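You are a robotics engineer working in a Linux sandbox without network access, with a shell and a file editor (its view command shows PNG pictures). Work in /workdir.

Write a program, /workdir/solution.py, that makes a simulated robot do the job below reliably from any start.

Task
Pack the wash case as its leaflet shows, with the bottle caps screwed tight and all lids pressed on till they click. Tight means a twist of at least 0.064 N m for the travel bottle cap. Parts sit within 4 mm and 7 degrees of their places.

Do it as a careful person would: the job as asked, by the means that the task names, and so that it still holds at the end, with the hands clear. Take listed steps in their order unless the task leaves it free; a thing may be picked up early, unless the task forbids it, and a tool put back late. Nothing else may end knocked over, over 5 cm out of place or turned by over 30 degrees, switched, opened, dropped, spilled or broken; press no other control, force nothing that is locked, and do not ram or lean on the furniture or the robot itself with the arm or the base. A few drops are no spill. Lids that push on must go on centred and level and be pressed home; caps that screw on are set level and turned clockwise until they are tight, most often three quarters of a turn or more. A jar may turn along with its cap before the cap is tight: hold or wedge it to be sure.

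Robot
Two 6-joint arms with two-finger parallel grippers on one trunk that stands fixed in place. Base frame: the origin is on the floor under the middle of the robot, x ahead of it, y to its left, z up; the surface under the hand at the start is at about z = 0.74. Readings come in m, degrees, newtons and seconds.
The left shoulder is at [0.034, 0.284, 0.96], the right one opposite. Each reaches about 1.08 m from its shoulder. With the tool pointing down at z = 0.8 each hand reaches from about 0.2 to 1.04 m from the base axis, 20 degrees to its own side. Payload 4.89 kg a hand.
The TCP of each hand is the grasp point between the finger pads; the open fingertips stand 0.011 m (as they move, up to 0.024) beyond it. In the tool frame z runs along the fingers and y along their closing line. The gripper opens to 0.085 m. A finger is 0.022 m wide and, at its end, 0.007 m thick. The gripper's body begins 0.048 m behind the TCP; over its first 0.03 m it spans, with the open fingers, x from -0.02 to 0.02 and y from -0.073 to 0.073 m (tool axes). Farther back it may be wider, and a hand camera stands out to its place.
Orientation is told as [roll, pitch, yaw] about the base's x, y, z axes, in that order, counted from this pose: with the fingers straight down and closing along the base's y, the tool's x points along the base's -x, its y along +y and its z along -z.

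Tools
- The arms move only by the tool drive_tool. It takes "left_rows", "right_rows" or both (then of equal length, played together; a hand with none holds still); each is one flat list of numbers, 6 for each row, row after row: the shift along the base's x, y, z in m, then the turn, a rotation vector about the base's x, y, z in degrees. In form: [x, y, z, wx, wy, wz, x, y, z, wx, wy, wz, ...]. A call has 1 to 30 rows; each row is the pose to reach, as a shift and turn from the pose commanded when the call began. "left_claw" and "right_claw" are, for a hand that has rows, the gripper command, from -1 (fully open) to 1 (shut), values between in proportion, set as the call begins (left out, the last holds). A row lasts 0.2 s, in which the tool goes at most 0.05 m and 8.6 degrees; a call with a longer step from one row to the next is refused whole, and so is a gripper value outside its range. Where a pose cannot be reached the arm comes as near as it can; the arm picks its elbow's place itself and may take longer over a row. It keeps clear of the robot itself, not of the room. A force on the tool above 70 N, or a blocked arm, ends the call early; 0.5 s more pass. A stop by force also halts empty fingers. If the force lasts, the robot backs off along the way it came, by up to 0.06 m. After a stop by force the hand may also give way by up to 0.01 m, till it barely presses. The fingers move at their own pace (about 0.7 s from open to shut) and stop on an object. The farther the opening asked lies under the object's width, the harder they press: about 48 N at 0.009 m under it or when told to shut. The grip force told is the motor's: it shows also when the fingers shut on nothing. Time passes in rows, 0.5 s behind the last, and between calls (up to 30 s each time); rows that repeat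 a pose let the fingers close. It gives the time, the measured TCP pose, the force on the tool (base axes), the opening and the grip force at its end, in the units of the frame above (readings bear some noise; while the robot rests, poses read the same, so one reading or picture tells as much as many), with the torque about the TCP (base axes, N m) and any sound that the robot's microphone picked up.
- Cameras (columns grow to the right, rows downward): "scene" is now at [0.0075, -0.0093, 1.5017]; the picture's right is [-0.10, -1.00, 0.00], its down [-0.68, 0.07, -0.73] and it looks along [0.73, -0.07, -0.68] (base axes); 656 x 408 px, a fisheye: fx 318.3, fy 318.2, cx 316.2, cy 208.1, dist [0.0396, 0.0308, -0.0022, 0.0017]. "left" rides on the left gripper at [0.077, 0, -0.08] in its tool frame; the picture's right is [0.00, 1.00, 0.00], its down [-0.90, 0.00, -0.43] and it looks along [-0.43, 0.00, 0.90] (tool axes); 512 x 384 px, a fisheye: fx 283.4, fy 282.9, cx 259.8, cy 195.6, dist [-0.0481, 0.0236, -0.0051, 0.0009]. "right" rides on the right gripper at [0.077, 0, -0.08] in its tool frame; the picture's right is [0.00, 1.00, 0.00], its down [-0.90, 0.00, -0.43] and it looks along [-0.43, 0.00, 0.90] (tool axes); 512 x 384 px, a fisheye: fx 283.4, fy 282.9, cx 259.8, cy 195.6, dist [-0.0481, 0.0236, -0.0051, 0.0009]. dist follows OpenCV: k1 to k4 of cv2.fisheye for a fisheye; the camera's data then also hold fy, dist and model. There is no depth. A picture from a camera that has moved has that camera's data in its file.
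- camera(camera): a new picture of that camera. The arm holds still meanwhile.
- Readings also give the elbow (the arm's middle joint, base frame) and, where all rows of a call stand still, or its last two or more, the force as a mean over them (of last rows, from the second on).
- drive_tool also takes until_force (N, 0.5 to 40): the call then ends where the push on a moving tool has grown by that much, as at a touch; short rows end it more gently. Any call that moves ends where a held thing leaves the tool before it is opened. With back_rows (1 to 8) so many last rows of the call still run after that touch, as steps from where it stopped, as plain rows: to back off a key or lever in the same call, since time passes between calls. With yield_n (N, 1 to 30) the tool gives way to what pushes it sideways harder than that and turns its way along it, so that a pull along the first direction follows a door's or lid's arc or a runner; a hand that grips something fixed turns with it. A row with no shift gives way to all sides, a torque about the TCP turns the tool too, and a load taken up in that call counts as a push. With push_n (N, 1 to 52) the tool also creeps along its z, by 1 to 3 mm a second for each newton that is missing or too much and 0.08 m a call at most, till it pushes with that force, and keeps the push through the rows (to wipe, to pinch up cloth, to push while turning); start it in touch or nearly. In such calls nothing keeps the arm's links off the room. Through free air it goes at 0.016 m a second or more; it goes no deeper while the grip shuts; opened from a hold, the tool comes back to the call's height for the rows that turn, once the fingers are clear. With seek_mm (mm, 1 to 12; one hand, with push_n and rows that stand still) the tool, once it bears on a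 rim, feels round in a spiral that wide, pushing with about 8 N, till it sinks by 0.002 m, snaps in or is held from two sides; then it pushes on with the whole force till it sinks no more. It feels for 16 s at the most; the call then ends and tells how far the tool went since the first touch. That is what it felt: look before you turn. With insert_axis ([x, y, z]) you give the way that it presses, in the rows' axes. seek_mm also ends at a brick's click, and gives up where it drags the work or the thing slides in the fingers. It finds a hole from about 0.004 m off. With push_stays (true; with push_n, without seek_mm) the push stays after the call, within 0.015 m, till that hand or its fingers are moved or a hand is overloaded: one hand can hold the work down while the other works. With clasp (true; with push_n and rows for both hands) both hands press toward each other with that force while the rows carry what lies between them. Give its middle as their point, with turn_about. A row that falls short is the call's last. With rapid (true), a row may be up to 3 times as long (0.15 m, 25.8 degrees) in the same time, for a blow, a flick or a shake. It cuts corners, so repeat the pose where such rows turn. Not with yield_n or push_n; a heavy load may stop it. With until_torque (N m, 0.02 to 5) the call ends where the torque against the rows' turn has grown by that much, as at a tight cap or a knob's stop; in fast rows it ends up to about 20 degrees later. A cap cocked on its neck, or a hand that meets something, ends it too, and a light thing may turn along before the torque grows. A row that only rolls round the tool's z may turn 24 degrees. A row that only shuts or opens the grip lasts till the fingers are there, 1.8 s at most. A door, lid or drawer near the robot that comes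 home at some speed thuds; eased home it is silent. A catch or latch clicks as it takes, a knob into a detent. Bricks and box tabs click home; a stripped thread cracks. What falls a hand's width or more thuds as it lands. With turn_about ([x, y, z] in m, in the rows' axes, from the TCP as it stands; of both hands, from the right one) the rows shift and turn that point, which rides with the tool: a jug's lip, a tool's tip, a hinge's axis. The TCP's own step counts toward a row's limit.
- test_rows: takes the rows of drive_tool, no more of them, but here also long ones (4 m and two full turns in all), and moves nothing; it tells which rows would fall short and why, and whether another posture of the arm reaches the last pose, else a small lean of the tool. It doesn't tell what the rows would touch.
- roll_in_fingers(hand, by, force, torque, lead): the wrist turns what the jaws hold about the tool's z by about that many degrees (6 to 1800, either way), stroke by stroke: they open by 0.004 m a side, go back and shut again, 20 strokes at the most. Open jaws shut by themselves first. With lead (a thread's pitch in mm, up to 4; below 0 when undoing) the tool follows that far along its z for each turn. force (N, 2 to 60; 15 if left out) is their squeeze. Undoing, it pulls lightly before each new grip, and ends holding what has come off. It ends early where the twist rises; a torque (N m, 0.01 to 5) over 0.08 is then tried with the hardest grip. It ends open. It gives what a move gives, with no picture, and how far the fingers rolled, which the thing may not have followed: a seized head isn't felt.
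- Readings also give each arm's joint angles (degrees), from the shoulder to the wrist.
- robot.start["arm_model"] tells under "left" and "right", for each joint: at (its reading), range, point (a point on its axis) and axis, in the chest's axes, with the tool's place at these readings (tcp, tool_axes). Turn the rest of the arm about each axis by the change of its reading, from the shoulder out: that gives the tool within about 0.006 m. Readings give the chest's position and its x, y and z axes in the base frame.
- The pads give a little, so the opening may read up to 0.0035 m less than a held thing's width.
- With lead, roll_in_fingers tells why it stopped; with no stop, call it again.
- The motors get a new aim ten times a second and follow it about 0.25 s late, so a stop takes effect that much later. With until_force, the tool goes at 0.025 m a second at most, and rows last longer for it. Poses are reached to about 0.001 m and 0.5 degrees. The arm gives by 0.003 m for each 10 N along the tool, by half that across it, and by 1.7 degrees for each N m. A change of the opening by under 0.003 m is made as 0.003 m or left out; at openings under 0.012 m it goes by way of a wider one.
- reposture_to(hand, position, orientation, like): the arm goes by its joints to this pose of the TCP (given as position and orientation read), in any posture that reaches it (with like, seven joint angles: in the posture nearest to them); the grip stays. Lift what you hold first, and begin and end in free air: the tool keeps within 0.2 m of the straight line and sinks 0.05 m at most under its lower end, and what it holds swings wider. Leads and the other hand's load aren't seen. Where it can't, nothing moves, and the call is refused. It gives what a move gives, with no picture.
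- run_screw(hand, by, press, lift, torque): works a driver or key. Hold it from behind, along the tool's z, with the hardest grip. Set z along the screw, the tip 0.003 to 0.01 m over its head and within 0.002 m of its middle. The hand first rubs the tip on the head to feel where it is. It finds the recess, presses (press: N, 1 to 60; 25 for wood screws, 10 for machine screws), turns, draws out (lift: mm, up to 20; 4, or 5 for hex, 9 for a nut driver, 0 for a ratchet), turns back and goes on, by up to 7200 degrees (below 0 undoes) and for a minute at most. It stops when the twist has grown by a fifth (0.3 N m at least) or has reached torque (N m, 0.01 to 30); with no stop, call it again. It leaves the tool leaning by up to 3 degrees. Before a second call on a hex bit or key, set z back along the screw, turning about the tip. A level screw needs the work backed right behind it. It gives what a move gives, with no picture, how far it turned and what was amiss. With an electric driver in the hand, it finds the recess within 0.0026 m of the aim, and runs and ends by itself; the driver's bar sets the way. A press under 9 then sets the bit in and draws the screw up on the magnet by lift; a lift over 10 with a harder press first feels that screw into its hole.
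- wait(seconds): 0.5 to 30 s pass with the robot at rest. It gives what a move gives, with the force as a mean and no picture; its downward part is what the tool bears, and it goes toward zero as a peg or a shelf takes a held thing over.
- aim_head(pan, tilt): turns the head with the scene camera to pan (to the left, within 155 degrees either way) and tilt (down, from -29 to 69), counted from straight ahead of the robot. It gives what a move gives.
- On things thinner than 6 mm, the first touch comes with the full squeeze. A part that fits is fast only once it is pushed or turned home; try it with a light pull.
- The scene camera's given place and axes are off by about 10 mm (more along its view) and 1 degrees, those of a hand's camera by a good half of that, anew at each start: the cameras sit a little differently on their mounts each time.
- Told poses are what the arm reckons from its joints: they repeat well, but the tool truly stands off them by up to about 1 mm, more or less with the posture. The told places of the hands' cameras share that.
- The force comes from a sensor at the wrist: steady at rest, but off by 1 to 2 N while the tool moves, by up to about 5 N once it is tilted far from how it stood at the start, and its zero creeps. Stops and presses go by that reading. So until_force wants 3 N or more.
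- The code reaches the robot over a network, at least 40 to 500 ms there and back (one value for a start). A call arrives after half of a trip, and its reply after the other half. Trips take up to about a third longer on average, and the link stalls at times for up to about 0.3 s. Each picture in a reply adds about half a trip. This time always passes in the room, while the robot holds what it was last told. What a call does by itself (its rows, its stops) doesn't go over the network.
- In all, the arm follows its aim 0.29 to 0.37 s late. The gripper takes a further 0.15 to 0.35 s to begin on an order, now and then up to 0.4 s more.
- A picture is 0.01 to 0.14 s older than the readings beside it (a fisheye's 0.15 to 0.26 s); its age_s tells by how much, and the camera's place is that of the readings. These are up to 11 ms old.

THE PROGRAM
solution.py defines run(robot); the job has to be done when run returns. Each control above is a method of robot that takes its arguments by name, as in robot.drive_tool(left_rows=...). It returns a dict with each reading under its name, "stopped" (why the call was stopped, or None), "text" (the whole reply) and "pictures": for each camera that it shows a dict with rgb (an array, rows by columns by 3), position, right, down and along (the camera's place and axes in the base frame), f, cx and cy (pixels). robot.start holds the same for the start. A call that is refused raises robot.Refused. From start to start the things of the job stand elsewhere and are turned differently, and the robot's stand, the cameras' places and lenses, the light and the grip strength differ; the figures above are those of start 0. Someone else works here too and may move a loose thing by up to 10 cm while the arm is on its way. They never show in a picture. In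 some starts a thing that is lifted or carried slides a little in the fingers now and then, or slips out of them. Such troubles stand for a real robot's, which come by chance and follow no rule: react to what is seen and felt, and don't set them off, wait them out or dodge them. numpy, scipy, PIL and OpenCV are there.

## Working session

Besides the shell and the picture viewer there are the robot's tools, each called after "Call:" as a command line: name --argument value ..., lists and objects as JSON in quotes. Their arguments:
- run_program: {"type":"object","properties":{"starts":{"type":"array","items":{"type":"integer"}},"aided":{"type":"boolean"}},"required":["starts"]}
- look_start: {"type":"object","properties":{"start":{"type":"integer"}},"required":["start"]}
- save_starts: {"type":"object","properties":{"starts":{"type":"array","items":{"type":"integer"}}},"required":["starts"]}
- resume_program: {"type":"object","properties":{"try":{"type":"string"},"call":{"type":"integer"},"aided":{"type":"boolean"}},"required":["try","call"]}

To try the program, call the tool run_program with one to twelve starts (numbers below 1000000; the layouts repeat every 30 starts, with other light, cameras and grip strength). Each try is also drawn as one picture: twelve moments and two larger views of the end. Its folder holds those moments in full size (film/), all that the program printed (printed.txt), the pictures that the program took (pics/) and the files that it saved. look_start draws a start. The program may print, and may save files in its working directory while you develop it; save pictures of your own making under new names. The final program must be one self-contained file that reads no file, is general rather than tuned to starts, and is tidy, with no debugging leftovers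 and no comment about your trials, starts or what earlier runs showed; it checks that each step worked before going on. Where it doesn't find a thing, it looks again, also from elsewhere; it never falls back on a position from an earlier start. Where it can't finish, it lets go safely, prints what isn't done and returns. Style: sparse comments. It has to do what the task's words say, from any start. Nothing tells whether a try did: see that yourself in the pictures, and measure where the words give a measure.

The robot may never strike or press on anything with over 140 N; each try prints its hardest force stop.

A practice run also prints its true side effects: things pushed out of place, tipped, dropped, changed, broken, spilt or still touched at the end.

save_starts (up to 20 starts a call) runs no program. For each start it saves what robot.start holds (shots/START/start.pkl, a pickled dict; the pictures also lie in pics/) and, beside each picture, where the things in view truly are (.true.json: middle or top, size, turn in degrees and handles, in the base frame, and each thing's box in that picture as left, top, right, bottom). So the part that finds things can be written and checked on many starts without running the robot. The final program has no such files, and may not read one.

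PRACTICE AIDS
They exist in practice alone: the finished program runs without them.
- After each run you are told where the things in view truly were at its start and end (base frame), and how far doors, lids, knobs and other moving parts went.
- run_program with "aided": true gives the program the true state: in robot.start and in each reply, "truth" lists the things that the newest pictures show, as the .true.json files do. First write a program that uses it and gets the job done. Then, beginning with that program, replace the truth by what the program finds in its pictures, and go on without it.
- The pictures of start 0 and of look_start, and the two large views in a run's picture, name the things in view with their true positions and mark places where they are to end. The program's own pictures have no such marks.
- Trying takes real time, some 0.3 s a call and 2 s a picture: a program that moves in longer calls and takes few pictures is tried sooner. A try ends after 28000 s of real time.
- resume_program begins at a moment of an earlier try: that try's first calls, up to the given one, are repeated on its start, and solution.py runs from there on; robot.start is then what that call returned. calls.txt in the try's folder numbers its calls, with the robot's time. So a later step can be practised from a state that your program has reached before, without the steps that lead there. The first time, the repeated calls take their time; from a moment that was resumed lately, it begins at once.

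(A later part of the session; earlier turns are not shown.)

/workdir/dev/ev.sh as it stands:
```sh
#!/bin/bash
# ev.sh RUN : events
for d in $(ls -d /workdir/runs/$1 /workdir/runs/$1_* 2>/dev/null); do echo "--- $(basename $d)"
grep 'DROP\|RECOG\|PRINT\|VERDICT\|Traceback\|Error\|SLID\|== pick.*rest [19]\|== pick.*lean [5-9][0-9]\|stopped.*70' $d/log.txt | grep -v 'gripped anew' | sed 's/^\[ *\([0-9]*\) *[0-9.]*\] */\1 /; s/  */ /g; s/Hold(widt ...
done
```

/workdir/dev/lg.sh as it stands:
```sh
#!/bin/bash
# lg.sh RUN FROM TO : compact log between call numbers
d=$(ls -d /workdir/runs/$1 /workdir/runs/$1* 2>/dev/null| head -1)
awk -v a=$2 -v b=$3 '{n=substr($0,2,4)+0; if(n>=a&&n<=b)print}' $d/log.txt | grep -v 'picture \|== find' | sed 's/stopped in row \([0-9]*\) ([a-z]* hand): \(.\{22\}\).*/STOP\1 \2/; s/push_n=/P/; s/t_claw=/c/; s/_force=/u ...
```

Call:
run_program --starts '[120,123,126,130,131,132,133,134,135,136,137,138]' --aided true

```text
start 120: the program ran to its end; ended at 1076 s after 506 calls; force stops 0; side effects: none; picture: runs/039_start120/film.png
truly, at the start (base frame, m): wash case middle [0.785, -0.006, 0.757], turned -90.0 degrees; shampoo bottle middle [0.778, 0.37, 0.781], turned 18.0 degrees; shower gel bottle middle [0.663, 0.305, 0.781], turned 177.0 degrees; conditioner bottle middle [0.791, 0.211, 0.781], turned -25.0 degrees; day cream pot middle [0.904, -0.062, 0.754], turned 149.0 degrees; night cream pot middle [0.629, 0.149, 0.754], turned 4.0 degrees; toothbrush tube middle [0.881, 0.166, 0.789], turned 10.0 degrees; travel soap dish middle [0.648, -0.125, 0.749], turned -36.0 degrees; guest soap middle [0.759, -0.184, 0.752], turned -28.0 degrees; travel bottle cap middle [0.87, 0.24, 0.75], turned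 54.0 degrees; travel bottle cap middle [0.677, 0.41, 0.75], turned -146.0 degrees; travel bottle cap middle [0.966, 0.27, 0.75], turned -97.0 degrees; cream pot lid middle [0.651, -0.002, 0.748], turned 0.0 degrees; cream pot lid middle [0.735, 0.291, 0.748], turned -94.0 degrees; soap dish lid middle [0.641, -0.458, 0.751], turned 145.0 degrees; wash case lid middle [0.831, -0.367, 0.797], turned 104.0 degrees
truly, at the end (base frame, m): wash case middle [0.783, -0.002, 0.757], turned -91.0 degrees; shampoo bottle middle [0.816, 0.072, 0.789], turned -42.0 degrees; shower gel bottle middle [0.815, 0.02, 0.789], turned 86.0 degrees; conditioner bottle middle [0.815, -0.033, 0.789], turned 60.0 degrees; day cream pot middle [0.752, 0.073, 0.779], turned 58.0 degrees; night cream pot middle [0.752, 0.018, 0.779], turned 54.0 degrees; toothbrush tube middle [0.814, -0.082, 0.794], turned 59.0 degrees; travel soap dish middle [0.752, -0.055, 0.775], turned 89.0 degrees; guest soap middle [0.752, -0.055, 0.783], turned -91.0 degrees; travel bottle cap middle [0.815, 0.02, 0.828], turned 82.0 degrees; travel bottle cap middle [0.815, -0.033, 0.828], turned -146.0 degrees; travel bottle cap middle [0.816, 0.072, 0.828], turned -121.0 degrees; cream pot lid middle [0.752, 0.018, 0.795], turned 38.0 degrees; cream pot lid middle [0.752, 0.073, 0.795], turned -55.0 degrees; soap dish lid middle [0.752, -0.055, 0.789], turned -91.0 degrees; wash case lid middle [0.783, -0.002, 0.821], turned -91.0 degrees
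[505] The wash case is packed and shut.
time 1075.9 calls 505 cpu 61 VERDICT ok caps [539, 541, 540]

start 123: the program ran to its end; ended at 1006 s after 474 calls; force stops 0; side effects: none; picture: runs/039_start123/film.png
truly, at the start (base frame, m): wash case middle [0.809, -0.029, 0.757], turned -73.0 degrees; shampoo bottle middle [0.646, 0.126, 0.781], turned 119.0 degrees; shower gel bottle middle [0.73, 0.286, 0.781], turned 105.0 degrees; conditioner bottle middle [0.712, 0.207, 0.781], turned 98.0 degrees; day cream pot middle [0.647, 0.023, 0.754], turned 118.0 degrees; night cream pot middle [0.623, 0.194, 0.754], turned 80.0 degrees; toothbrush tube middle [0.997, 0.371, 0.789], turned -5.0 degrees; travel soap dish middle [0.626, -0.11, 0.749], turned -88.0 degrees; guest soap middle [0.696, -0.24, 0.752], turned -142.0 degrees; travel bottle cap middle [0.805, 0.38, 0.75], turned -39.0 degrees; travel bottle cap middle [0.825, 0.152, 0.75], turned -102.0 degrees; travel bottle cap middle [0.888, 0.148, 0.75], turned -163.0 degrees; cream pot lid middle [0.873, 0.248, 0.748], turned -118.0 degrees; cream pot lid middle [0.663, 0.398, 0.748], turned 160.0 degrees; soap dish lid middle [0.659, -0.402, 0.751], turned -114.0 degrees; wash case lid middle [0.941, -0.347, 0.797], turned 37.0 degrees
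truly, at the end (base frame, m): wash case middle [0.811, -0.028, 0.757], turned -73.0 degrees; shampoo bottle middle [0.82, 0.052, 0.789], turned 177.0 degrees; shower gel bottle middle [0.835, 0.002, 0.789], turned -136.0 degrees; conditioner bottle middle [0.851, -0.047, 0.789], turned -149.0 degrees; day cream pot middle [0.759, 0.033, 0.779], turned 85.0 degrees; toothbrush tube middle [0.865, -0.094, 0.794], turned -118.0 degrees; travel soap dish middle [0.701, 0.283, 0.749], turned 180.0 degrees; guest soap middle [0.696, -0.24, 0.752], turned -142.0 degrees; travel bottle cap middle [0.835, 0.002, 0.828], turned 79.0 degrees; travel bottle cap middle [0.851, -0.047, 0.828], turned -170.0 degrees; travel bottle cap middle [0.82, 0.052, 0.828], turned -75.0 degrees; cream pot lid middle [0.759, 0.033, 0.795], turned 90.0 degrees; cream pot lid middle [0.776, -0.02, 0.795], turned 137.0 degrees; soap dish lid middle [0.659, -0.402, 0.751], turned -114.0 degrees; wash case lid middle [0.941, -0.347, 0.797], turned 37.0 degrees
[472] Stopped: the soap dish is to be gripped anew.
[473] Not done: soap dish, soap, soap dish lid, wash case lid.
time 1006.2 calls 473 cpu 62 VERDICT BAD night cream pot:unseen soap dish:[-96.1 371.8 -26.2] soap:[-101.1 -151.2  -31. ] soap dish lid:[-138.1 -313.2  -37.8] caps [541, 540, 539]

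start 126: the program ran to its end; ended at 1027 s after 514 calls; force stops 0; side effects: none; picture: runs/039_start126/film.png
truly, at the start (base frame, m): wash case middle [0.796, -0.003, 0.757], turned -90.0 degrees; shampoo bottle middle [0.91, -0.007, 0.781], turned -110.0 degrees; shower gel bottle middle [0.85, 0.408, 0.781], turned -99.0 degrees; conditioner bottle middle [0.814, 0.218, 0.781], turned -85.0 degrees; day cream pot middle [0.911, 0.295, 0.754], turned 34.0 degrees; night cream pot middle [0.696, 0.199, 0.754], turned 26.0 degrees; toothbrush tube middle [0.693, 0.29, 0.789], turned -27.0 degrees; travel soap dish middle [0.649, 0.046, 0.749], turned -1.0 degrees; guest soap middle [0.637, -0.086, 0.752], turned -25.0 degrees; travel bottle cap middle [0.628, 0.247, 0.75], turned 66.0 degrees; travel bottle cap middle [0.779, 0.159, 0.75], turned 36.0 degrees; travel bottle cap middle [0.898, 0.14, 0.75], turned 13.0 degrees; cream pot lid middle [0.902, 0.205, 0.748], turned 160.0 degrees; cream pot lid middle [0.633, 0.398, 0.748], turned -64.0 degrees; soap dish lid middle [0.892, -0.2, 0.751], turned -106.0 degrees; wash case lid middle [0.795, -0.389, 0.797], turned 157.0 degrees
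truly, at the end (base frame, m): wash case middle [0.795, -0.003, 0.757], turned -90.0 degrees; shampoo bottle middle [0.829, 0.071, 0.789], turned 169.0 degrees; shower gel bottle middle [0.828, 0.019, 0.789], turned -140.0 degrees; conditioner bottle middle [0.827, -0.034, 0.789], turned 24.0 degrees; day cream pot middle [0.765, 0.072, 0.779], turned -120.0 degrees; night cream pot middle [0.764, 0.017, 0.779], turned 65.0 degrees; toothbrush tube middle [0.826, -0.082, 0.794], turned 83.0 degrees; travel soap dish middle [0.763, -0.056, 0.775], turned -90.0 degrees; guest soap middle [0.764, -0.056, 0.783], turned 91.0 degrees; travel bottle cap middle [0.828, 0.019, 0.828], turned -52.0 degrees; travel bottle cap middle [0.827, -0.034, 0.828], turned 56.0 degrees; travel bottle cap middle [0.829, 0.071, 0.828], turned -65.0 degrees; cream pot lid middle [0.765, 0.072, 0.795], turned 32.0 degrees; cream pot lid middle [0.764, 0.017, 0.795], turned 67.0 degrees; soap dish lid middle [0.763, -0.056, 0.789], turned -90.0 degrees; wash case lid middle [0.795, -0.003, 0.821], turned -91.0 degrees
[513] The wash case is packed and shut.
time 1027.1 calls 513 cpu 62 VERDICT ok caps [540, 538, 540]

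start 130: the program ran to its end; ended at 1170 s after 530 calls; force stops 0; side effects: none; picture: runs/039_start130/film.png
truly, at the start (base frame, m): wash case middle [0.858, 0.086, 0.757], turned 175.0 degrees; shampoo bottle middle [0.928, 0.231, 0.781], turned 143.0 degrees; shower gel bottle middle [0.774, 0.35, 0.781], turned -46.0 degrees; conditioner bottle middle [1.01, 0.323, 0.781], turned -74.0 degrees; day cream pot middle [0.679, 0.455, 0.754], turned 117.0 degrees; night cream pot middle [0.666, 0.06, 0.754], turned -133.0 degrees; toothbrush tube middle [0.664, 0.297, 0.789], turned 129.0 degrees; travel soap dish middle [0.696, -0.116, 0.749], turned -21.0 degrees; guest soap middle [0.817, -0.118, 0.752], turned -105.0 degrees; travel bottle cap middle [0.859, 0.21, 0.75], turned 34.0 degrees; travel bottle cap middle [0.833, 0.425, 0.75], turned 35.0 degrees; travel bottle cap middle [0.921, 0.363, 0.75], turned -99.0 degrees; cream pot lid middle [0.784, 0.236, 0.748], turned 105.0 degrees; cream pot lid middle [0.936, 0.461, 0.748], turned 179.0 degrees; soap dish lid middle [0.679, -0.293, 0.751], turned -159.0 degrees; wash case lid middle [0.943, -0.301, 0.797], turned 117.0 degrees
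truly, at the end (base frame, m): wash case middle [0.86, 0.085, 0.757], turned 175.0 degrees; shampoo bottle middle [0.932, 0.047, 0.789], turned 147.0 degrees; shower gel bottle middle [0.881, 0.051, 0.789], turned 78.0 degrees; conditioner bottle middle [0.829, 0.056, 0.789], turned -12.0 degrees; night cream pot middle [0.882, 0.116, 0.779], turned 152.0 degrees; toothbrush tube middle [0.779, 0.059, 0.794], turned -26.0 degrees; travel soap dish middle [0.809, 0.121, 0.775], turned 176.0 degrees; travel bottle cap middle [0.829, 0.056, 0.828], turned 146.0 degrees; travel bottle cap middle [0.881, 0.051, 0.828], turned 153.0 degrees; travel bottle cap middle [0.932, 0.047, 0.828], turned -19.0 degrees; cream pot lid middle [0.882, 0.116, 0.795], turned 70.0 degrees; cream pot lid middle [0.936, 0.11, 0.795], turned 35.0 degrees; soap dish lid middle [0.809, 0.121, 0.789], turned 176.0 degrees; wash case lid middle [0.86, 0.085, 0.821], turned 176.0 degrees
[529] The wash case is packed and shut.
time 1169.7 calls 529 cpu 61 VERDICT BAD soap:unseen caps [534, 536, 540]

start 131: the program ran to its end; ended at 1121 s after 480 calls; force stops 0; side effects: none; picture: runs/039_start131/film.png
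truly, at the start (base frame, m): wash case middle [0.729, 0.014, 0.757], turned -19.0 degrees; shampoo bottle middle [0.885, 0.186, 0.781], turned -178.0 degrees; shower gel bottle middle [0.812, 0.177, 0.781], turned -172.0 degrees; conditioner bottle middle [0.901, 0.056, 0.781], turned 146.0 degrees; day cream pot middle [0.655, 0.438, 0.754], turned 96.0 degrees; night cream pot middle [0.782, 0.475, 0.754], turned -160.0 degrees; toothbrush tube middle [0.717, 0.171, 0.789], turned -120.0 degrees; travel soap dish middle [0.663, -0.177, 0.749], turned 126.0 degrees; guest soap middle [0.821, -0.169, 0.752], turned -42.0 degrees; travel bottle cap middle [0.856, 0.442, 0.75], turned 176.0 degrees; travel bottle cap middle [0.938, 0.263, 0.75], turned -116.0 degrees; travel bottle cap middle [0.909, 0.351, 0.75], turned 174.0 degrees; cream pot lid middle [0.632, 0.188, 0.748], turned -63.0 degrees; cream pot lid middle [0.693, 0.348, 0.748], turned 142.0 degrees; soap dish lid middle [0.634, -0.36, 0.751], turned 125.0 degrees; wash case lid middle [0.813, -0.386, 0.797], turned 97.0 degrees
truly, at the end (base frame, m): wash case middle [0.731, 0.012, 0.757], turned -19.0 degrees; shampoo bottle middle [0.672, 0.067, 0.789], turned 156.0 degrees; shower gel bottle middle [0.721, 0.05, 0.789], turned 176.0 degrees; conditioner bottle middle [0.77, 0.032, 0.789], turned 138.0 degrees; day cream pot middle [0.65, 0.007, 0.779], turned 76.0 degrees; night cream pot middle [0.703, -0.01, 0.779], turned 130.0 degrees; toothbrush tube middle [0.816, 0.016, 0.794], turned -140.0 degrees; travel soap dish middle [0.772, -0.034, 0.775], turned 161.0 degrees; guest soap middle [0.772, -0.033, 0.783], turned -19.0 degrees; travel bottle cap middle [0.672, 0.067, 0.828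], turned 149.0 degrees; travel bottle cap middle [0.77, 0.032, 0.828], turned -135.0 degrees; travel bottle cap middle [0.721, 0.05, 0.828], turned 22.0 degrees; cream pot lid middle [0.703, -0.01, 0.795], turned -133.0 degrees; cream pot lid middle [0.65, 0.007, 0.795], turned -127.0 degrees; soap dish lid middle [0.772, -0.034, 0.789], turned 161.0 degrees; wash case lid middle [0.731, 0.012, 0.821], turned -19.0 degrees
[479] The wash case is packed and shut.
time 1120.8 calls 479 cpu 54 VERDICT ok caps [541, 541, 541]

start 132: the program ran to its end; ended at 1093 s after 510 calls; force stops 0; side effects: none; picture: runs/039_start132/film.png
truly, at the start (base frame, m): wash case middle [0.786, 0.002, 0.757], turned -86.0 degrees; shampoo bottle middle [0.876, 0.156, 0.781], turned -78.0 degrees; shower gel bottle middle [0.962, 0.282, 0.781], turned -88.0 degrees; conditioner bottle middle [0.789, 0.265, 0.781], turned -142.0 degrees; day cream pot middle [0.875, 0.358, 0.754], turned 73.0 degrees; night cream pot middle [0.608, 0.271, 0.754], turned 124.0 degrees; toothbrush tube middle [0.693, 0.249, 0.789], turned -130.0 degrees; travel soap dish middle [0.647, -0.017, 0.749], turned -11.0 degrees; guest soap middle [0.67, -0.185, 0.752], turned -151.0 degrees; travel bottle cap middle [0.92, -0.15, 0.75], turned 133.0 degrees; travel bottle cap middle [0.626, 0.186, 0.75], turned -84.0 degrees; travel bottle cap middle [0.654, 0.466, 0.75], turned 79.0 degrees; cream pot lid middle [0.642, 0.351, 0.748], turned -43.0 degrees; cream pot lid middle [0.609, 0.105, 0.748], turned 63.0 degrees; soap dish lid middle [0.705, -0.288, 0.751], turned 116.0 degrees; wash case lid middle [0.95, -0.368, 0.797], turned -47.0 degrees
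truly, at the end (base frame, m): wash case middle [0.787, 0.002, 0.757], turned -86.0 degrees; shampoo bottle middle [0.815, 0.078, 0.789], turned -168.0 degrees; shower gel bottle middle [0.818, 0.026, 0.789], turned -167.0 degrees; conditioner bottle middle [0.822, -0.026, 0.789], turned 122.0 degrees; day cream pot middle [0.751, 0.073, 0.779], turned 177.0 degrees; night cream pot middle [0.754, 0.018, 0.779], turned 167.0 degrees; toothbrush tube middle [0.824, -0.075, 0.794], turned -26.0 degrees; travel soap dish middle [0.759, -0.053, 0.775], turned 94.0 degrees; guest soap middle [0.758, -0.053, 0.783], turned -86.0 degrees; travel bottle cap middle [0.815, 0.078, 0.828], turned 53.0 degrees; travel bottle cap middle [0.818, 0.026, 0.828], turned -52.0 degrees; travel bottle cap middle [0.822, -0.026, 0.828], turned -139.0 degrees; cream pot lid middle [0.751, 0.073, 0.795], turned 60.0 degrees; cream pot lid middle [0.754, 0.018, 0.795], turned 66.0 degrees; soap dish lid middle [0.759, -0.053, 0.789], turned 94.0 degrees; wash case lid middle [0.787, 0.002, 0.821], turned 94.0 degrees
[509] The wash case is packed and shut.
time 1092.5 calls 509 cpu 66 VERDICT ok caps [540, 540, 540]

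start 133: the program ran to its end; ended at 992 s after 491 calls; force stops 0; side effects: none; picture: runs/039_start133/film.png
truly, at the start (base frame, m): wash case middle [0.782, -0.05, 0.757], turned -90.0 degrees; shampoo bottle middle [0.818, 0.297, 0.781], turned -170.0 degrees; shower gel bottle middle [0.817, 0.111, 0.781], turned -81.0 degrees; conditioner bottle middle [0.897, 0.312, 0.781], turned -149.0 degrees; day cream pot middle [0.844, 0.192, 0.754], turned -3.0 degrees; night cream pot middle [0.762, 0.217, 0.754], turned -18.0 degrees; toothbrush tube middle [0.73, 0.096, 0.789], turned -179.0 degrees; travel soap dish middle [0.63, 0.091, 0.749], turned 77.0 degrees; guest soap middle [0.65, -0.005, 0.752], turned 29.0 degrees; travel bottle cap middle [0.916, -0.14, 0.75], turned -102.0 degrees; travel bottle cap middle [0.614, 0.397, 0.75], turned 44.0 degrees; travel bottle cap middle [0.815, 0.426, 0.75], turned 30.0 degrees; cream pot lid middle [0.902, 0.126, 0.748], turned -79.0 degrees; cream pot lid middle [0.729, 0.299, 0.748], turned -142.0 degrees; soap dish lid middle [0.681, -0.401, 0.751], turned -155.0 degrees; wash case lid middle [0.868, -0.371, 0.797], turned -3.0 degrees
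truly, at the end (base frame, m): wash case middle [0.782, -0.052, 0.757], turned -91.0 degrees; shampoo bottle middle [0.816, 0.022, 0.789], turned 129.0 degrees; shower gel bottle middle [0.815, -0.03, 0.789], turned -17.0 degrees; conditioner bottle middle [0.814, -0.082, 0.789], turned 11.0 degrees; day cream pot middle [0.752, 0.022, 0.779], turned -15.0 degrees; night cream pot middle [0.751, -0.033, 0.779], turned 22.0 degrees; toothbrush tube middle [0.812, -0.132, 0.794], turned 90.0 degrees; travel soap dish middle [0.749, -0.106, 0.775], turned 89.0 degrees; guest soap middle [0.749, -0.108, 0.783], turned 90.0 degrees; travel bottle cap middle [0.814, -0.082, 0.828], turned 73.0 degrees; travel bottle cap middle [0.816, 0.022, 0.828], turned 169.0 degrees; cream pot lid middle [0.752, 0.022, 0.795], turned -120.0 degrees; cream pot lid middle [0.751, -0.033, 0.795], turned 177.0 degrees; soap dish lid middle [0.749, -0.106, 0.789], turned -91.0 degrees; wash case lid middle [0.782, -0.052, 0.821], turned -91.0 degrees
[490] The wash case is packed and shut.
time 992.3 calls 490 cpu 61 VERDICT ok caps [539, 540, 540]

start 134: the program ran to its end; ended at 1157 s after 502 calls; force stops 0; side effects: none; picture: runs/039_start134/film.png
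truly, at the start (base frame, m): wash case middle [0.887, 0.064, 0.757], turned -88.0 degrees; shampoo bottle middle [0.9, 0.318, 0.781], turned 18.0 degrees; shower gel bottle middle [0.869, 0.246, 0.781], turned -4.0 degrees; conditioner bottle middle [0.727, 0.46, 0.781], turned 8.0 degrees; day cream pot middle [0.757, 0.321, 0.754], turned -13.0 degrees; night cream pot middle [0.784, 0.572, 0.754], turned -93.0 degrees; toothbrush tube middle [0.705, 0.244, 0.789], turned 89.0 degrees; travel soap dish middle [0.756, -0.057, 0.749], turned -74.0 degrees; guest soap middle [0.775, -0.175, 0.752], turned -122.0 degrees; travel bottle cap middle [0.943, 0.566, 0.75], turned 54.0 degrees; travel bottle cap middle [0.89, 0.383, 0.75], turned 91.0 degrees; travel bottle cap middle [0.909, 0.473, 0.75], turned -133.0 degrees; cream pot lid middle [0.734, 0.185, 0.748], turned -151.0 degrees; cream pot lid middle [1.089, 0.435, 0.748], turned 132.0 degrees; soap dish lid middle [0.742, -0.287, 0.751], turned 116.0 degrees; wash case lid middle [0.95, -0.3, 0.797], turned 117.0 degrees
truly, at the end (base frame, m): wash case middle [0.888, 0.064, 0.757], turned -89.0 degrees; shampoo bottle middle [0.92, 0.138, 0.789], turned 149.0 degrees; shower gel bottle middle [0.921, 0.086, 0.789], turned 99.0 degrees; conditioner bottle middle [0.922, 0.034, 0.789], turned 173.0 degrees; day cream pot middle [0.856, 0.138, 0.779], turned -64.0 degrees; night cream pot middle [0.857, 0.083, 0.779], turned -132.0 degrees; toothbrush tube middle [0.923, -0.015, 0.794], turned 50.0 degrees; travel soap dish middle [0.858, 0.009, 0.775], turned 91.0 degrees; travel bottle cap middle [0.922, 0.034, 0.828], turned 59.0 degrees; travel bottle cap middle [0.92, 0.138, 0.828], turned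 32.0 degrees; travel bottle cap middle [0.921, 0.086, 0.828], turned -139.0 degrees; cream pot lid middle [0.856, 0.138, 0.795], turned -110.0 degrees; cream pot lid middle [0.857, 0.083, 0.795], turned -156.0 degrees; soap dish lid middle [0.858, 0.009, 0.789], turned 91.0 degrees; wash case lid middle [0.888, 0.064, 0.821], turned -88.0 degrees
[501] The wash case is packed and shut.
time 1156.2 calls 501 cpu 48 VERDICT BAD soap:unseen caps [540, 540, 541]

start 135: the program ran to its end; ended at 1076 s after 505 calls; force stops 0; side effects: none; picture: runs/039_start135/film.png
truly, at the start (base frame, m): wash case middle [0.852, -0.046, 0.757], turned -92.0 degrees; shampoo bottle middle [0.606, 0.209, 0.781], turned 92.0 degrees; shower gel bottle middle [0.719, 0.228, 0.781], turned -180.0 degrees; conditioner bottle middle [0.687, 0.516, 0.781], turned 121.0 degrees; day cream pot middle [0.821, 0.445, 0.754], turned 65.0 degrees; night cream pot middle [0.839, 0.169, 0.754], turned 12.0 degrees; toothbrush tube middle [0.675, 0.413, 0.789], turned 29.0 degrees; travel soap dish middle [0.655, -0.114, 0.749], turned 1.0 degrees; guest soap middle [0.71, -0.013, 0.752], turned -117.0 degrees; travel bottle cap middle [0.906, 0.143, 0.75], turned 174.0 degrees; travel bottle cap middle [0.607, 0.416, 0.75], turned -125.0 degrees; travel bottle cap middle [0.779, 0.112, 0.75], turned -9.0 degrees; cream pot lid middle [0.631, 0.029, 0.748], turned -163.0 degrees; cream pot lid middle [0.661, 0.101, 0.748], turned -31.0 degrees; soap dish lid middle [0.653, -0.218, 0.751], turned 161.0 degrees; wash case lid middle [0.963, -0.312, 0.797], turned -52.0 degrees
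truly, at the end (base frame, m): wash case middle [0.854, -0.045, 0.757], turned -93.0 degrees; shampoo bottle middle [0.89, 0.027, 0.789], turned -147.0 degrees; shower gel bottle middle [0.888, -0.024, 0.789], turned -59.0 degrees; conditioner bottle middle [0.886, -0.077, 0.789], turned -61.0 degrees; day cream pot middle [0.827, 0.031, 0.779], turned 1.0 degrees; night cream pot middle [0.823, -0.025, 0.779], turned 60.0 degrees; toothbrush tube middle [0.883, -0.126, 0.794], turned -148.0 degrees; travel soap dish middle [0.821, -0.098, 0.775], turned 88.0 degrees; guest soap middle [0.82, -0.098, 0.783], turned 87.0 degrees; travel bottle cap middle [0.888, -0.024, 0.828], turned -66.0 degrees; travel bottle cap middle [0.886, -0.077, 0.828], turned -78.0 degrees; cream pot lid middle [0.823, -0.025, 0.795], turned -126.0 degrees; cream pot lid middle [0.827, 0.031, 0.795], turned -84.0 degrees; soap dish lid middle [0.821, -0.098, 0.789], turned 88.0 degrees; wash case lid middle [0.854, -0.045, 0.821], turned 87.0 degrees
[504] The wash case is packed and shut.
time 1076.2 calls 504 cpu 58 VERDICT ok caps [540, 538, 540]

start 136: the program ran to its end; ended at 1073 s after 510 calls; force stops 0; side effects: none; picture: runs/039_start136/film.png
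truly, at the start (base frame, m): wash case middle [0.794, 0.017, 0.757], turned -92.0 degrees; shampoo bottle middle [0.919, 0.196, 0.781], turned 73.0 degrees; shower gel bottle middle [0.929, 0.332, 0.781], turned -138.0 degrees; conditioner bottle middle [0.718, 0.272, 0.781], turned -14.0 degrees; day cream pot middle [0.823, 0.379, 0.754], turned 14.0 degrees; night cream pot middle [0.787, 0.188, 0.754], turned -174.0 degrees; toothbrush tube middle [0.674, 0.144, 0.789], turned -44.0 degrees; travel soap dish middle [0.726, -0.225, 0.749], turned 153.0 degrees; guest soap middle [0.778, -0.347, 0.752], turned 53.0 degrees; travel bottle cap middle [0.912, -0.031, 0.75], turned -70.0 degrees; travel bottle cap middle [0.956, 0.072, 0.75], turned -133.0 degrees; travel bottle cap middle [0.905, 0.407, 0.75], turned -58.0 degrees; cream pot lid middle [0.676, -0.021, 0.748], turned -68.0 degrees; cream pot lid middle [0.838, 0.301, 0.748], turned 14.0 degrees; soap dish lid middle [0.72, -0.436, 0.751], turned 2.0 degrees; wash case lid middle [0.917, -0.395, 0.797], turned -97.0 degrees
truly, at the end (base frame, m): wash case middle [0.796, 0.018, 0.757], turned -92.0 degrees; shampoo bottle middle [0.831, 0.09, 0.789], turned 99.0 degrees; shower gel bottle middle [0.829, 0.038, 0.789], turned 131.0 degrees; conditioner bottle middle [0.827, -0.013, 0.789], turned -158.0 degrees; day cream pot middle [0.767, 0.092, 0.779], turned -73.0 degrees; night cream pot middle [0.765, 0.038, 0.779], turned -136.0 degrees; toothbrush tube middle [0.826, -0.063, 0.794], turned -136.0 degrees; travel soap dish middle [0.763, -0.036, 0.775], turned 88.0 degrees; guest soap middle [0.763, -0.037, 0.783], turned 89.0 degrees; travel bottle cap middle [0.827, -0.013, 0.828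], turned 138.0 degrees; travel bottle cap middle [0.831, 0.09, 0.828], turned 3.0 degrees; travel bottle cap middle [0.829, 0.038, 0.828], turned 71.0 degrees; cream pot lid middle [0.765, 0.038, 0.795], turned 149.0 degrees; cream pot lid middle [0.767, 0.092, 0.795], turned 52.0 degrees; soap dish lid middle [0.763, -0.036, 0.789], turned -91.0 degrees; wash case lid middle [0.796, 0.018, 0.821], turned -92.0 degrees
[509] The wash case is packed and shut.
time 1072.9 calls 509 cpu 61 VERDICT ok caps [540, 540, 541]

start 137: the program ran to its end; ended at 1250 s after 510 calls; force stops 0; side effects: none; picture: runs/039_start137/film.png
truly, at the start (base frame, m): wash case middle [0.887, -0.078, 0.757], turned 89.0 degrees; shampoo bottle middle [0.9, 0.325, 0.781], turned 120.0 degrees; shower gel bottle middle [1.013, 0.357, 0.781], turned -100.0 degrees; conditioner bottle middle [0.868, 0.251, 0.781], turned -156.0 degrees; day cream pot middle [0.789, 0.422, 0.754], turned -153.0 degrees; night cream pot middle [0.733, -0.053, 0.754], turned 155.0 degrees; toothbrush tube middle [0.751, 0.108, 0.789], turned -161.0 degrees; travel soap dish middle [0.76, -0.21, 0.749], turned -80.0 degrees; guest soap middle [0.679, -0.194, 0.752], turned -65.0 degrees; travel bottle cap middle [1.055, 0.285, 0.75], turned 39.0 degrees; travel bottle cap middle [0.721, 0.041, 0.75], turned 179.0 degrees; travel bottle cap middle [0.684, 0.372, 0.75], turned -54.0 degrees; cream pot lid middle [0.873, 0.144, 0.748], turned 21.0 degrees; cream pot lid middle [0.751, 0.178, 0.748], turned 46.0 degrees; soap dish lid middle [0.782, -0.376, 0.751], turned 73.0 degrees; wash case lid middle [0.948, -0.427, 0.797], turned -106.0 degrees
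truly, at the end (base frame, m): wash case middle [0.886, -0.079, 0.757], turned 89.0 degrees; shampoo bottle middle [0.854, -0.152, 0.789], turned -1.0 degrees; shower gel bottle middle [0.855, -0.1, 0.789], turned 137.0 degrees; conditioner bottle middle [0.856, -0.048, 0.789], turned -35.0 degrees; day cream pot middle [0.916, -0.154, 0.779], turned -154.0 degrees; night cream pot middle [0.917, -0.099, 0.779], turned -166.0 degrees; toothbrush tube middle [0.855, 0.001, 0.794], turned 167.0 degrees; travel bottle cap middle [0.855, -0.1, 0.828], turned -134.0 degrees; travel bottle cap middle [0.856, -0.048, 0.828], turned -25.0 degrees; cream pot lid middle [0.917, -0.099, 0.795], turned 61.0 degrees; cream pot lid middle [0.916, -0.154, 0.795], turned -65.0 degrees; soap dish lid middle [0.917, -0.025, 0.789], turned 89.0 degrees; wash case lid middle [0.886, -0.079, 0.821], turned -91.0 degrees
[509] The wash case is packed and shut.
time 1249.8 calls 509 cpu 58 VERDICT BAD shampoo bottle's cap:[ 2.6 52.6 -0.2] soap dish:unseen soap:unseen caps [None, 540, 539]

start 138: the program ran to its end; ended at 1343 s after 603 calls; force stops 0; side effects: none; picture: runs/039_start138/film.png
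truly, at the start (base frame, m): wash case middle [0.782, 0.0, 0.757], turned -90.0 degrees; shampoo bottle middle [0.99, 0.293, 0.781], turned -64.0 degrees; shower gel bottle middle [0.823, 0.239, 0.781], turned -61.0 degrees; conditioner bottle middle [0.863, 0.308, 0.781], turned -98.0 degrees; day cream pot middle [0.891, 0.194, 0.754], turned 114.0 degrees; night cream pot middle [0.896, 0.071, 0.754], turned 105.0 degrees; toothbrush tube middle [0.691, 0.385, 0.789], turned -138.0 degrees; travel soap dish middle [0.645, -0.014, 0.749], turned -31.0 degrees; guest soap middle [0.647, -0.447, 0.752], turned 161.0 degrees; travel bottle cap middle [0.948, 0.393, 0.75], turned -75.0 degrees; travel bottle cap middle [0.66, 0.096, 0.75], turned 152.0 degrees; travel bottle cap middle [0.668, 0.304, 0.75], turned -168.0 degrees; cream pot lid middle [0.661, 0.182, 0.748], turned 174.0 degrees; cream pot lid middle [0.759, 0.368, 0.748], turned 27.0 degrees; soap dish lid middle [0.769, -0.204, 0.751], turned 76.0 degrees; wash case lid middle [0.865, -0.359, 0.797], turned 9.0 degrees
truly, at the end (base frame, m): wash case middle [0.772, -0.047, 0.757], turned -97.0 degrees; shampoo bottle middle [0.82, 0.076, 0.781], turned -30.0 degrees; shower gel bottle middle [0.812, 0.022, 0.789], turned -28.0 degrees; conditioner bottle middle [0.806, -0.028, 0.789], turned 164.0 degrees; day cream pot middle [0.89, 0.172, 0.754], turned 131.0 degrees; night cream pot middle [0.896, 0.071, 0.754], turned 105.0 degrees; toothbrush tube middle [0.691, 0.385, 0.789], turned -138.0 degrees; travel soap dish middle [0.645, -0.014, 0.749], turned -31.0 degrees; guest soap middle [0.647, -0.447, 0.752], turned 161.0 degrees; travel bottle cap middle [0.948, 0.393, 0.75], turned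 -75.0 degrees; travel bottle cap middle [0.66, 0.096, 0.75], turned 152.0 degrees; travel bottle cap middle [0.8, 0.057, 0.789], turned 135.0 degrees; cream pot lid middle [0.661, 0.182, 0.748], turned 174.0 degrees; cream pot lid middle [0.759, 0.368, 0.748], turned 27.0 degrees; soap dish lid middle [0.769, -0.204, 0.751], turned 76.0 degrees; wash case lid middle [0.865, -0.359, 0.797], turned 9.0 degrees
[601] Stopped: the shampoo bottle's cap cannot be gripped where it is.
[602] Not done: shampoo bottle's cap, shower gel bottle's cap, conditioner bottle's cap, toothbrush tube, day cream pot, night cream pot, day cream pot's lid, night cream pot's lid, soap dish, soap, soap dish lid, wash case lid.
time 1342.9 calls 602 cpu 121 VERDICT BAD shampoo bottle:[ 6.9 53.3 -8.5] shower gel bottle:[ 5.2 51.  -0.5] conditioner bottle:[ 5.6 52.8 -0.5] shampoo bottle's cap:[-13.1  34.3 -39.2] caps [None]
```

```bash
cd /workdir/dev; ./ev.sh 039 | cut -c1-1500; ./lg.sh 039_start138 20 75 | head -120
```

```text
--- 039_start120
377 SLID? [-0.21 0. 2.05] [-0. -1.5 0. ] | 396 soap dish is not in its place | 404 RECOGNISE soap dish HOME [ 0.69 1.42 0.25 -0.37] | 448 SLID? [10.97 -0.07 14.06] [ 0. -7.05 -0.04] | 481 SLID? [-1.86 -0. 6.88] [-0. -0.9 0. ] | 505 PRINT The wash case is packed and shut. | 505 VERDICT ok caps [539, 541, 540] | 
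--- 039_start123
215 SLID? [-0.22 -0.01 -1.96] [ 0. 3.45 -0.01] | 473 PRINT Not done: soap dish, soap, soap dish lid, wash case lid. | 473 VERDICT BAD night cream pot:unseen soap dish:[-96.1 371.8 -26.2] soap:[-101.1 -151.2 -31. ] soap dish lid: | 
--- 039_start126
210 SLID? [2.14 0.03 9.29] [ 0. -1.5 0.01] | 513 PRINT The wash case is packed and shut. | 513 VERDICT ok caps [540, 538, 540] | 
--- 039_start130
529 PRINT The wash case is packed and shut. | 529 VERDICT BAD soap:unseen caps [534, 536, 540] | 
--- 039_start131
40 SLID? [-11.68 -0.02 11.96] [ 0. -0.45 -0. ] | 144 shower gel bottle's cap has moved | 479 PRINT The wash case is packed and shut. | 479 VERDICT ok caps [541, 541, 541] | 
--- 039_start132
356 SLID? [-0.1 -0. 2.6] [-0. -0.45 0. ] | 509 PRINT The wash case is packed and shut. | 509 VERDICT ok caps [540, 540, 540] | 
--- 039_start133
490 PRINT The wash case is packed and shut. | 490 VERDICT ok caps [539, 540, 540] | 
--- 039_start134
501 PRINT The wash case is packed and shut. | 501 VERDICT BAD soap:unseen caps [540, 540, 541] | 
--- 039_start135
158 shower gel bottle's cap has moved | 504 PRINT The wash case is packed and shut. | 504 VERDICT ok caps [540, 538, 540] | 
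--- 039_start136
259 day cream pot has moved | 352 SLID? [-0.31 0. 2.3 ] [ 0. -0.45 -0. ] | 509 PRINT The wash case is packed and shut. | 509 VERDICT ok caps [540, 540, 541] | 
--- 039_start137
285 day cream pot has moved | 509 PRINT The wash case is packed and shut. | 509 VERDICT BAD shampoo bottle's cap:[ 2.6 52.6 -0.2] soap dish:unseen soap:unseen caps [None, 540, 539] | 
--- 039_start138
40 SLID? [-0.41 0. 16.02] [0. 0. 0.] | 75 wash case has moved | 156 shampoo bottle's cap is not in its place | 164 R True 4 lean 37 err [0.29 0.16 0.13] True t 38 | 212 shampoo bottle's cap is not in its place | 220 R True 4 lean 39 err [0.06 0.17 0.51] True t 37 | 270 shampoo bottle's cap does not sit level on its neck | 279 R False 4 t 180 | 295 R True 4 lean 179 err [0.11 0.02 0.12] False t 180 | 295 pick left 30,6 lean 150 rest 90 cost 41.2 | 318 R True 4 lean 91 err [-0.35 -0.42 0.55] False t 90 | 318 pick left 30,6 lean 60 rest 0 cost 11.5 | 369 shampoo bottle's cap does not sit level on its neck | 378 R True 4 lean 85 err [ 2.41 0. -1.72] True t 61 | 378 pick left 30,6 lean 84 rest 90 cost 31.1 | 386 fingers met something beside the shampoo bottle's cap | 395 R False 4 t 64 | 411 R False 4 t 64 | 432 R False 4 t 64 | 440 R False 4 t 64 | 448 R False 4 t 64 | 473 shampoo bottle's cap is not to be found | 481 R False 4 t 64 | 511 R False 4 t 64 | 536 shampoo bottle's cap is not to be found | 544 R True 4 lean 114 err [-2.5 0.65 -3.98] True t 64 | 544 pick left 30,6 lean 54 rest 0 cost 23.4 | 552 fingers met something beside the shampoo bottle's cap | 561 R True 4 lean 91 err [ 0.16 -0.05 -0.63] True t 90 | 561 shampoo bottle's cap cannot be gripped where it is | 569 R True 4 lean 91 err [ 0.27 -0.11 -0.59] True t 90 | 569 shampoo bottle's cap cannot be gripped where it is | 577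 R True 4 lean 91 err [ 0.11 -0.1 -0.05] True t 90 | 577 shampoo bottle's cap cannot be gripped
21 l n18 d[-28.6 -23.07 -97.56] w[0.02 0.07 -100.26] -> p [764.7 -18.4 899.] o [-0.2 0.1 -129.7] F [0.5 0.2 0.2] T [-0.03, 0.07, 0.0] g85.2/0 
23 l n18 d[47.93 8.82 0.03] w[-0.02 -0.07 100.] -> p [812.3 -9.3 898.9] o [-0.2 0.1 -29.6] F [0. -0.2 -0.3] T [0.01, 0.0, -0.01] g85.2/0 
25 l n18 d[-16.92 45.8 0.06] w[0.08 -0.01 99.97] -> p [795. 36. 899.6] o [0. 0.1 70.4] F [-0.3 -0.3 -0.2] T [0.04, -0.05, -0.01] g85.2/0 
26 ######## pack shampoo bottle cpu 10
27 l n17 d[16.53 38.34 -8.33] w[6.56 -11.3 -80.04] c-0.176 -> p [811.5 75.3 891.1] o [0. -11.9 -10.1] F [0.2 -0.2 -0.2] T [0.01, 0.01, -0.01] g50.4/0 
28 fit wash case give6 315/317=0.98 move [-0.03 0.06 0.] [0. 0. -0.05]
28 errs wash case:[0.14 0.06 0. -0.08]
28 fit wash case give0.7 315/317=0.98 move [-0. -0. 0.] [0. 0. 0.]
28 == pick shampoo bottle left Hold(width=36, tips=42, yaw=0.0, aside=0.0, cost=0.0) lean 12 rest 0 cost 0.7
29 l n14 d[177.74 219.9 -0.05] w[-0.02 -0.03 -39.95] c-0.176 -> p [989.5 294.6 890.6] o [0. -11.8 -50.2] F [0.1 -0.1 -0.1] T [-0.01, 0.01, -0.02] g50.4/0 
30 errs wash case:[0.14 0.06 0. -0.08]
31 l n1 d[-0.96 -0.05 0.] w[-0.05 -0.04 0.06] -> p [988.5 294.9 891.] o [0. -11.8 -50.2] F [0.1 0. -0.4] T [-0.01, 0.02, -0.02] g50.4/0 
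32 l n9 d[0. -0.07 -32.96] w[-0.05 -0.04 0.06] uf7 -> p [988.4 294.9 857.6] o [0. -11.8 -50.2] F [0.4 0.2 0.1] T [-0.03, 0.06, -0.03] g50.4/0 
33 errs wash case:[0.14 0.06 0. -0.08]
34 l n1 d[0.24 0.03 0.] w[-0.05 -0.04 0.06] -> p [988.4 295.1 857.8] o [0. -12.6 -49.7] F [-0.2 0.1 -0.2] T [-0.03, -0.02, -0.01] g50.4/0 
35 l n13 d[0.1 -0.1 -50.91] w[0.14 0.12 -0.09] uf7 -> p [989.1 294.3 807.1] o [0. -11.8 -50.2] F [-0.1 0.3 -0.1] T [-0.05, -0.01, -0.01] g50.4/0 
36 errs wash case:[0.14 0.06 0. -0.08]
37 l n5 d[0. 0. 0.] w[0. 0. 0.] c0.341 -> p [989.1 294.3 807.3] o [0. -11.8 -50.2] F [0.1 0.7 -0.4] T [-0.11, 0.01, -0.02] g35.5/24 
38 == place left
39 l n28 d[-177.06 -219.75 46.84] w[0.07 0.12 39.78] -> p [812.1 74.5 853.7] o [0.1 -12. -10.] F [0.2 1.3 -0.6] T [-0.18, 0.02, -0.07] g35.2/24 
40 SLID? [-0.41 0. 16.02] [0. 0. 0.]
40 fit wash case give6 164/318=0.51 move [-3.95 6.08 0.] [0. 0. -6.2]
40 fit day cream pot give6 8/90=0.08 move [-4.71 -5.88 0.] [0. 0. 0.]
40 errs wash case:[10.14 45.06 0. 5.92] shampoo bottle:[0.65 0.27 0.32]
40 fit wash case give0.7 70/309=0.22 move [-1.88 2.4 0.] [0. 0. -0.07]
41 l n1 d[-3.71 0.77 11.63] w[-0.02 0.06 -0.09] -> p [807.9 75.5 865.1] o [0.1 -12. -10.] F [0.3 0. -0.3] T [-0.01, 0.05, -0.03] g35.2/24 
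42 l n3 d[0.08 0.01 -4.41] w[-0.02 0.06 -0.09] uf6 -> p [807.9 75.5 861.] o [0.1 -12. -10.5] F [0. 0.2 0.2] T [-0.04, 0.03, -0.02] g35.2/24 
43 l n2 d[0.08 0.01 -1.53] w[-0.02 0.06 0.06] -> p [808.1 75.3 859.9] o [0.1 -12. -10.5] F [0.3 0.7 0.3] T [-0.11, 0.06, -0.03] g35.2/24 
44 l n8 d[0.02 0.07 -6.15] w[-0.02 0.06 0.06] -> p [808.1 75.4 853.6] o [0.1 -12. -10.5] F [-0.6 0.7 0.] T [-0.11, -0.08, -0.02] g35.2/24 
45 l n19 d[0. 0. -26.] w[-0. 0. 0.] uf5 -> p [808.5 75.5 847.3] o [0.1 -12. -10.5] F [0. 0.3 1.4] T [-0.07, 0.04, -0.01] g35.2/24 STOP8 the force on the tool 
45 LOWER shampoo bottle straight felt [-0.9 0. -0.3] height 16.4
46 l n5 d[0. 0. 16.] w[0. 0. 0.] -> p [808.2 75.5 863.4] o [0.1 -12. -10.5] F [0.2 0.2 0.] T [-0.04, 0.06, -0.03] g35.2/24 
47 fit wash case give6 164/320=0.50 move [-3.85 6.14 0.] [0. 0. -6.21]
47 errs wash case:[10.14 45.06 0. 5.92] shampoo bottle:[0.74 0.21 0.02]
47 fit wash case give0.7 73/318=0.23 move [-1.71 2.29 0.] [0. 0. 0.01]
48 l n1 d[-0.5 -0.73 2.07] w[-0.06 0.21 0.2] -> p [808. 74.6 865.3] o [0.1 -11.5 -10.] F [0.3 0.5 -0.5] T [-0.09, 0.04, -0.04] g35.2/24 
49 l n3 d[-0.03 0.05 -4.47] w[-0.04 -0.08 -0.09] uf6 -> p [807.8 74.6 861.3] o [0.1 -11.5 -10.] F [0.3 0.7 -0.2] T [-0.11, 0.04, -0.03] g35.2/24 
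50 l n2 d[0.03 0.05 -1.62] w[-0.04 -0.08 -0.09] -> p [808.3 74.5 859.] o [0.1 -11.5 -10.] F [0.4 0.6 -0.1] T [-0.09, 0.06, -0.03] g35.2/25 
51 l n7 d[-0.12 0.08 -5.88] w[-0.04 -0.08 -0.09] -> p [807.9 75.4 853.4] o [-0.4 -12. -10.4] F [-0.2 0.7 0.] T [-0.03, -0.04, -0.01] g35.2/24 
52 l n19 d[0. 0. -26.] w[-0. 0. 0.] uf5 -> p [807.8 75.2 847.4] o [-0.4 -12. -10.4] F [0. 0.4 -0.1] T [-0.09, -0.02, -0.02] g35.2/24 STOP8 the force on the tool 
52 LOWER shampoo bottle straight felt [-0.6 0.1 0.1] height 16.5
53 l n5 d[0. 0. 16.] w[0. 0. -0.] -> p [807.7 75.4 862.7] o [-0.4 -12. -10.4] F [0.4 0.2 -0.9] T [-0.05, 0.04, -0.03] g35.2/25 
54 fit wash case give6 164/320=0.50 move [-3.92 5.76 0.] [0. 0. -6.34]
54 errs wash case:[10.14 45.06 0. 6.92] shampoo bottle:[0.17 -0.24 0.33]
54 fit wash case give0.7 75/320=0.23 move [-2.16 2.36 0.] [0. 0. -0.79]
55 l n1 d[0.64 1.01 2.21] w[0.42 0.13 0.2] -> p [808.1 76.2 865.1] o [0.1 -11.5 -10.] F [0.3 0.6 -0.6] T [-0.09, 0.02, -0.05] g35.2/25 
56 l n3 d[0.09 0.02 -4.41] w[-0.04 -0.08 -0.09] uf6 -> p [807.9 76.1 860.6] o [0.1 -11.5 -10.] F [0.3 0.7 -0.4] T [-0.1, 0.04, -0.03] g35.2/25 
57 l n2 d[0.15 0.05 -1.41] w[-0.04 -0.08 -0.09] -> p [808.8 76.1 859.6] o [0.1 -11.9 -10.6] F [0.3 0.5 0.] T [-0.08, 0.05, -0.04] g35.2/25 
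58 l n8 d[-0.12 0.05 -6.06] w[-0.02 0.03 0.09] -> p [808.9 76.2 853.5] o [0.1 -12. -10.5] F [0.1 0.5 -0.4] T [-0.07, 0.02, -0.02] g35.2/24 
59 l n19 d[0. 0. -26.] w[0. 0. 0.] uf5 -> p [808.7 77.1 846.2] o [0.2 -11.9 -10.5] F [0.1 0.7 -0.6] T [-0.01, -0.03, -0.01] g35.2/25 STOP9 the force on the tool 
59 LOWER shampoo bottle straight felt [-0.2 0. -0.4] height 15.3
60 l n5 d[0. 0. 16.] w[0. 0. -0.] -> p [808.4 76.4 862.9] o [0.1 -12. -10.5] F [0.1 0.5 -0.8] T [-0.07, -0.01, -0.04] g35.2/25 
61 fit wash case give6 163/320=0.50 move [-3.74 5.72 0.] [0. 0. -6.45]
61 errs wash case:[10.14 46.06 0. 6.92] shampoo bottle:[0.94 0.11 0.52]
61 fit wash case give0.7 70/320=0.22 move [-1.9 2.26 0.] [0. 0. -0.68]
62 l n1 d[0.3 -1.62 2.99] w[-0.14 0.16 0.18] -> p [808.5 74.9 865.2] o [0. -11.4 -10.1] F [0.5 0.4 -0.4] T [-0.07, 0.07, -0.04] g35.2/24 
63 l n3 d[0.12 0.11 -4.44] w[-0.02 -0.12 -0.05] uf6 -> p [808.5 75.1 860.9] o [0. -11.5 -10.1] F [0.4 -0.1 -0.4] T [0.01, 0.05, -0.02] g35.2/24 
64 l n2 d[0.12 0.05 -1.5] w[-0.02 -0.09 -0.05] -> p [809.2 74.9 859.9] o [0.1 -11.9 -10.1] F [0.1 -0.2 -0.5] T [0.0, 0.0, -0.01] g35.2/24 
65 l n8 d[-0.09 0.11 -6.15] w[-0.02 0.03 -0.06] -> p [808.5 75.1 853.7] o [0.1 -11.9 -10.1] F [0.5 -0.3 0.] T [0.03, 0.06, 0.0] g35.2/25 
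66 l n19 d[0. 0. -26.] w[-0. -0. -0.] uf5 -> p [808.6 74.9 847.3] o [0.1 -12. -10.1] F [0.2 0.1 0.9] T [-0.03, -0.01, -0.01] g35.2/25 STOP8 the force on the tool 
66 LOWER shampoo bottle straight felt [0.4 -0.1 0.5] height 16.4
67 l n5 d[0. 0. 16.] w[0. -0. 0.] -> p [808.4 75.3 862.8] o [0.1 -11.9 -10.1] F [-0.2 0.4 -0.8] T [-0.07, -0.04, -0.04] g35.2/24 
68 fit wash case give6 162/320=0.50 move [-3.97 5.79 0.] [0. 0. -6.46]
68 errs wash case:[10.14 46.06 0. 6.92] shampoo bottle:[0.87 0.07 0.41]
68 fit wash case give0.7 64/317=0.20 move [-1.71 1.82 0.] [0. 0. 0.28]
69 l n1 d[-1.13 0.75 2.25] w[-0.07 0.18 -0.2] -> p [807.4 75.5 865.6] o [-0.4 -11.5 -10.5] F [0. 0.1 -0.6] T [-0.01, -0.02, -0.03] g35.2/24 
70 l n3 d[0. 0.08 -4.56] w[0.1 -0.11 0.09] uf6 -> p [807.3 75.4 860.8] o [-0.3 -11.6 -10.4] F [0.4 0.3 0.1] T [-0.03, 0.06, -0.02] g35.2/24 
71 l n2 d[0.03 0.11 -1.47] w[0.08 -0.07 0.05] -> p [807.8 76.6 859.6] o [-0.3 -11.6 -10.4] F [0.4 0. 0.] T [0.0, 0.06, -0.01] g35.2/24 
72 l n8 d[-0.12 -0.25 -6.06] w[0.08 -0.07 0.05] -> p [807.7 75.5 853.3] o [0.1 -11.9 -10.1] F [0.1 0.2 -0.2] T [-0.04, 0.02, -0.02] g35.2/24 
73 l n19 d[0. 0. -26.] w[0. 0. 0.] uf5 -> p [808.1 75.5 847.3] o [0.1 -11.9 -10.1] F [-0.2 0.6 1.] T [-0.08, 0.0, -0.03] g35.2/24 STOP8 the force on the tool 
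73 LOWER shampoo bottle straight felt [-0.3 0.2 -0.2] height 16.4
74 l n5 d[0. 0. 16.] w[-0. 0. 0.] -> p [807.7 75.6 862.8] o [0.1 -11.9 -10.1] F [-0.5 0.4 -1.1] T [-0.06, -0.1, -0.04] g35.2/25 
75 fit wash case give6 169/320=0.52 move [-3.95 5.64 0.] [0. 0. -6.43]
75 errs wash case:[6.19 51.71 0. 0.49] shampoo bottle:[1.17 0.37 0.41]
75 PRINT the wash case has moved; trying again
75 == place left
```

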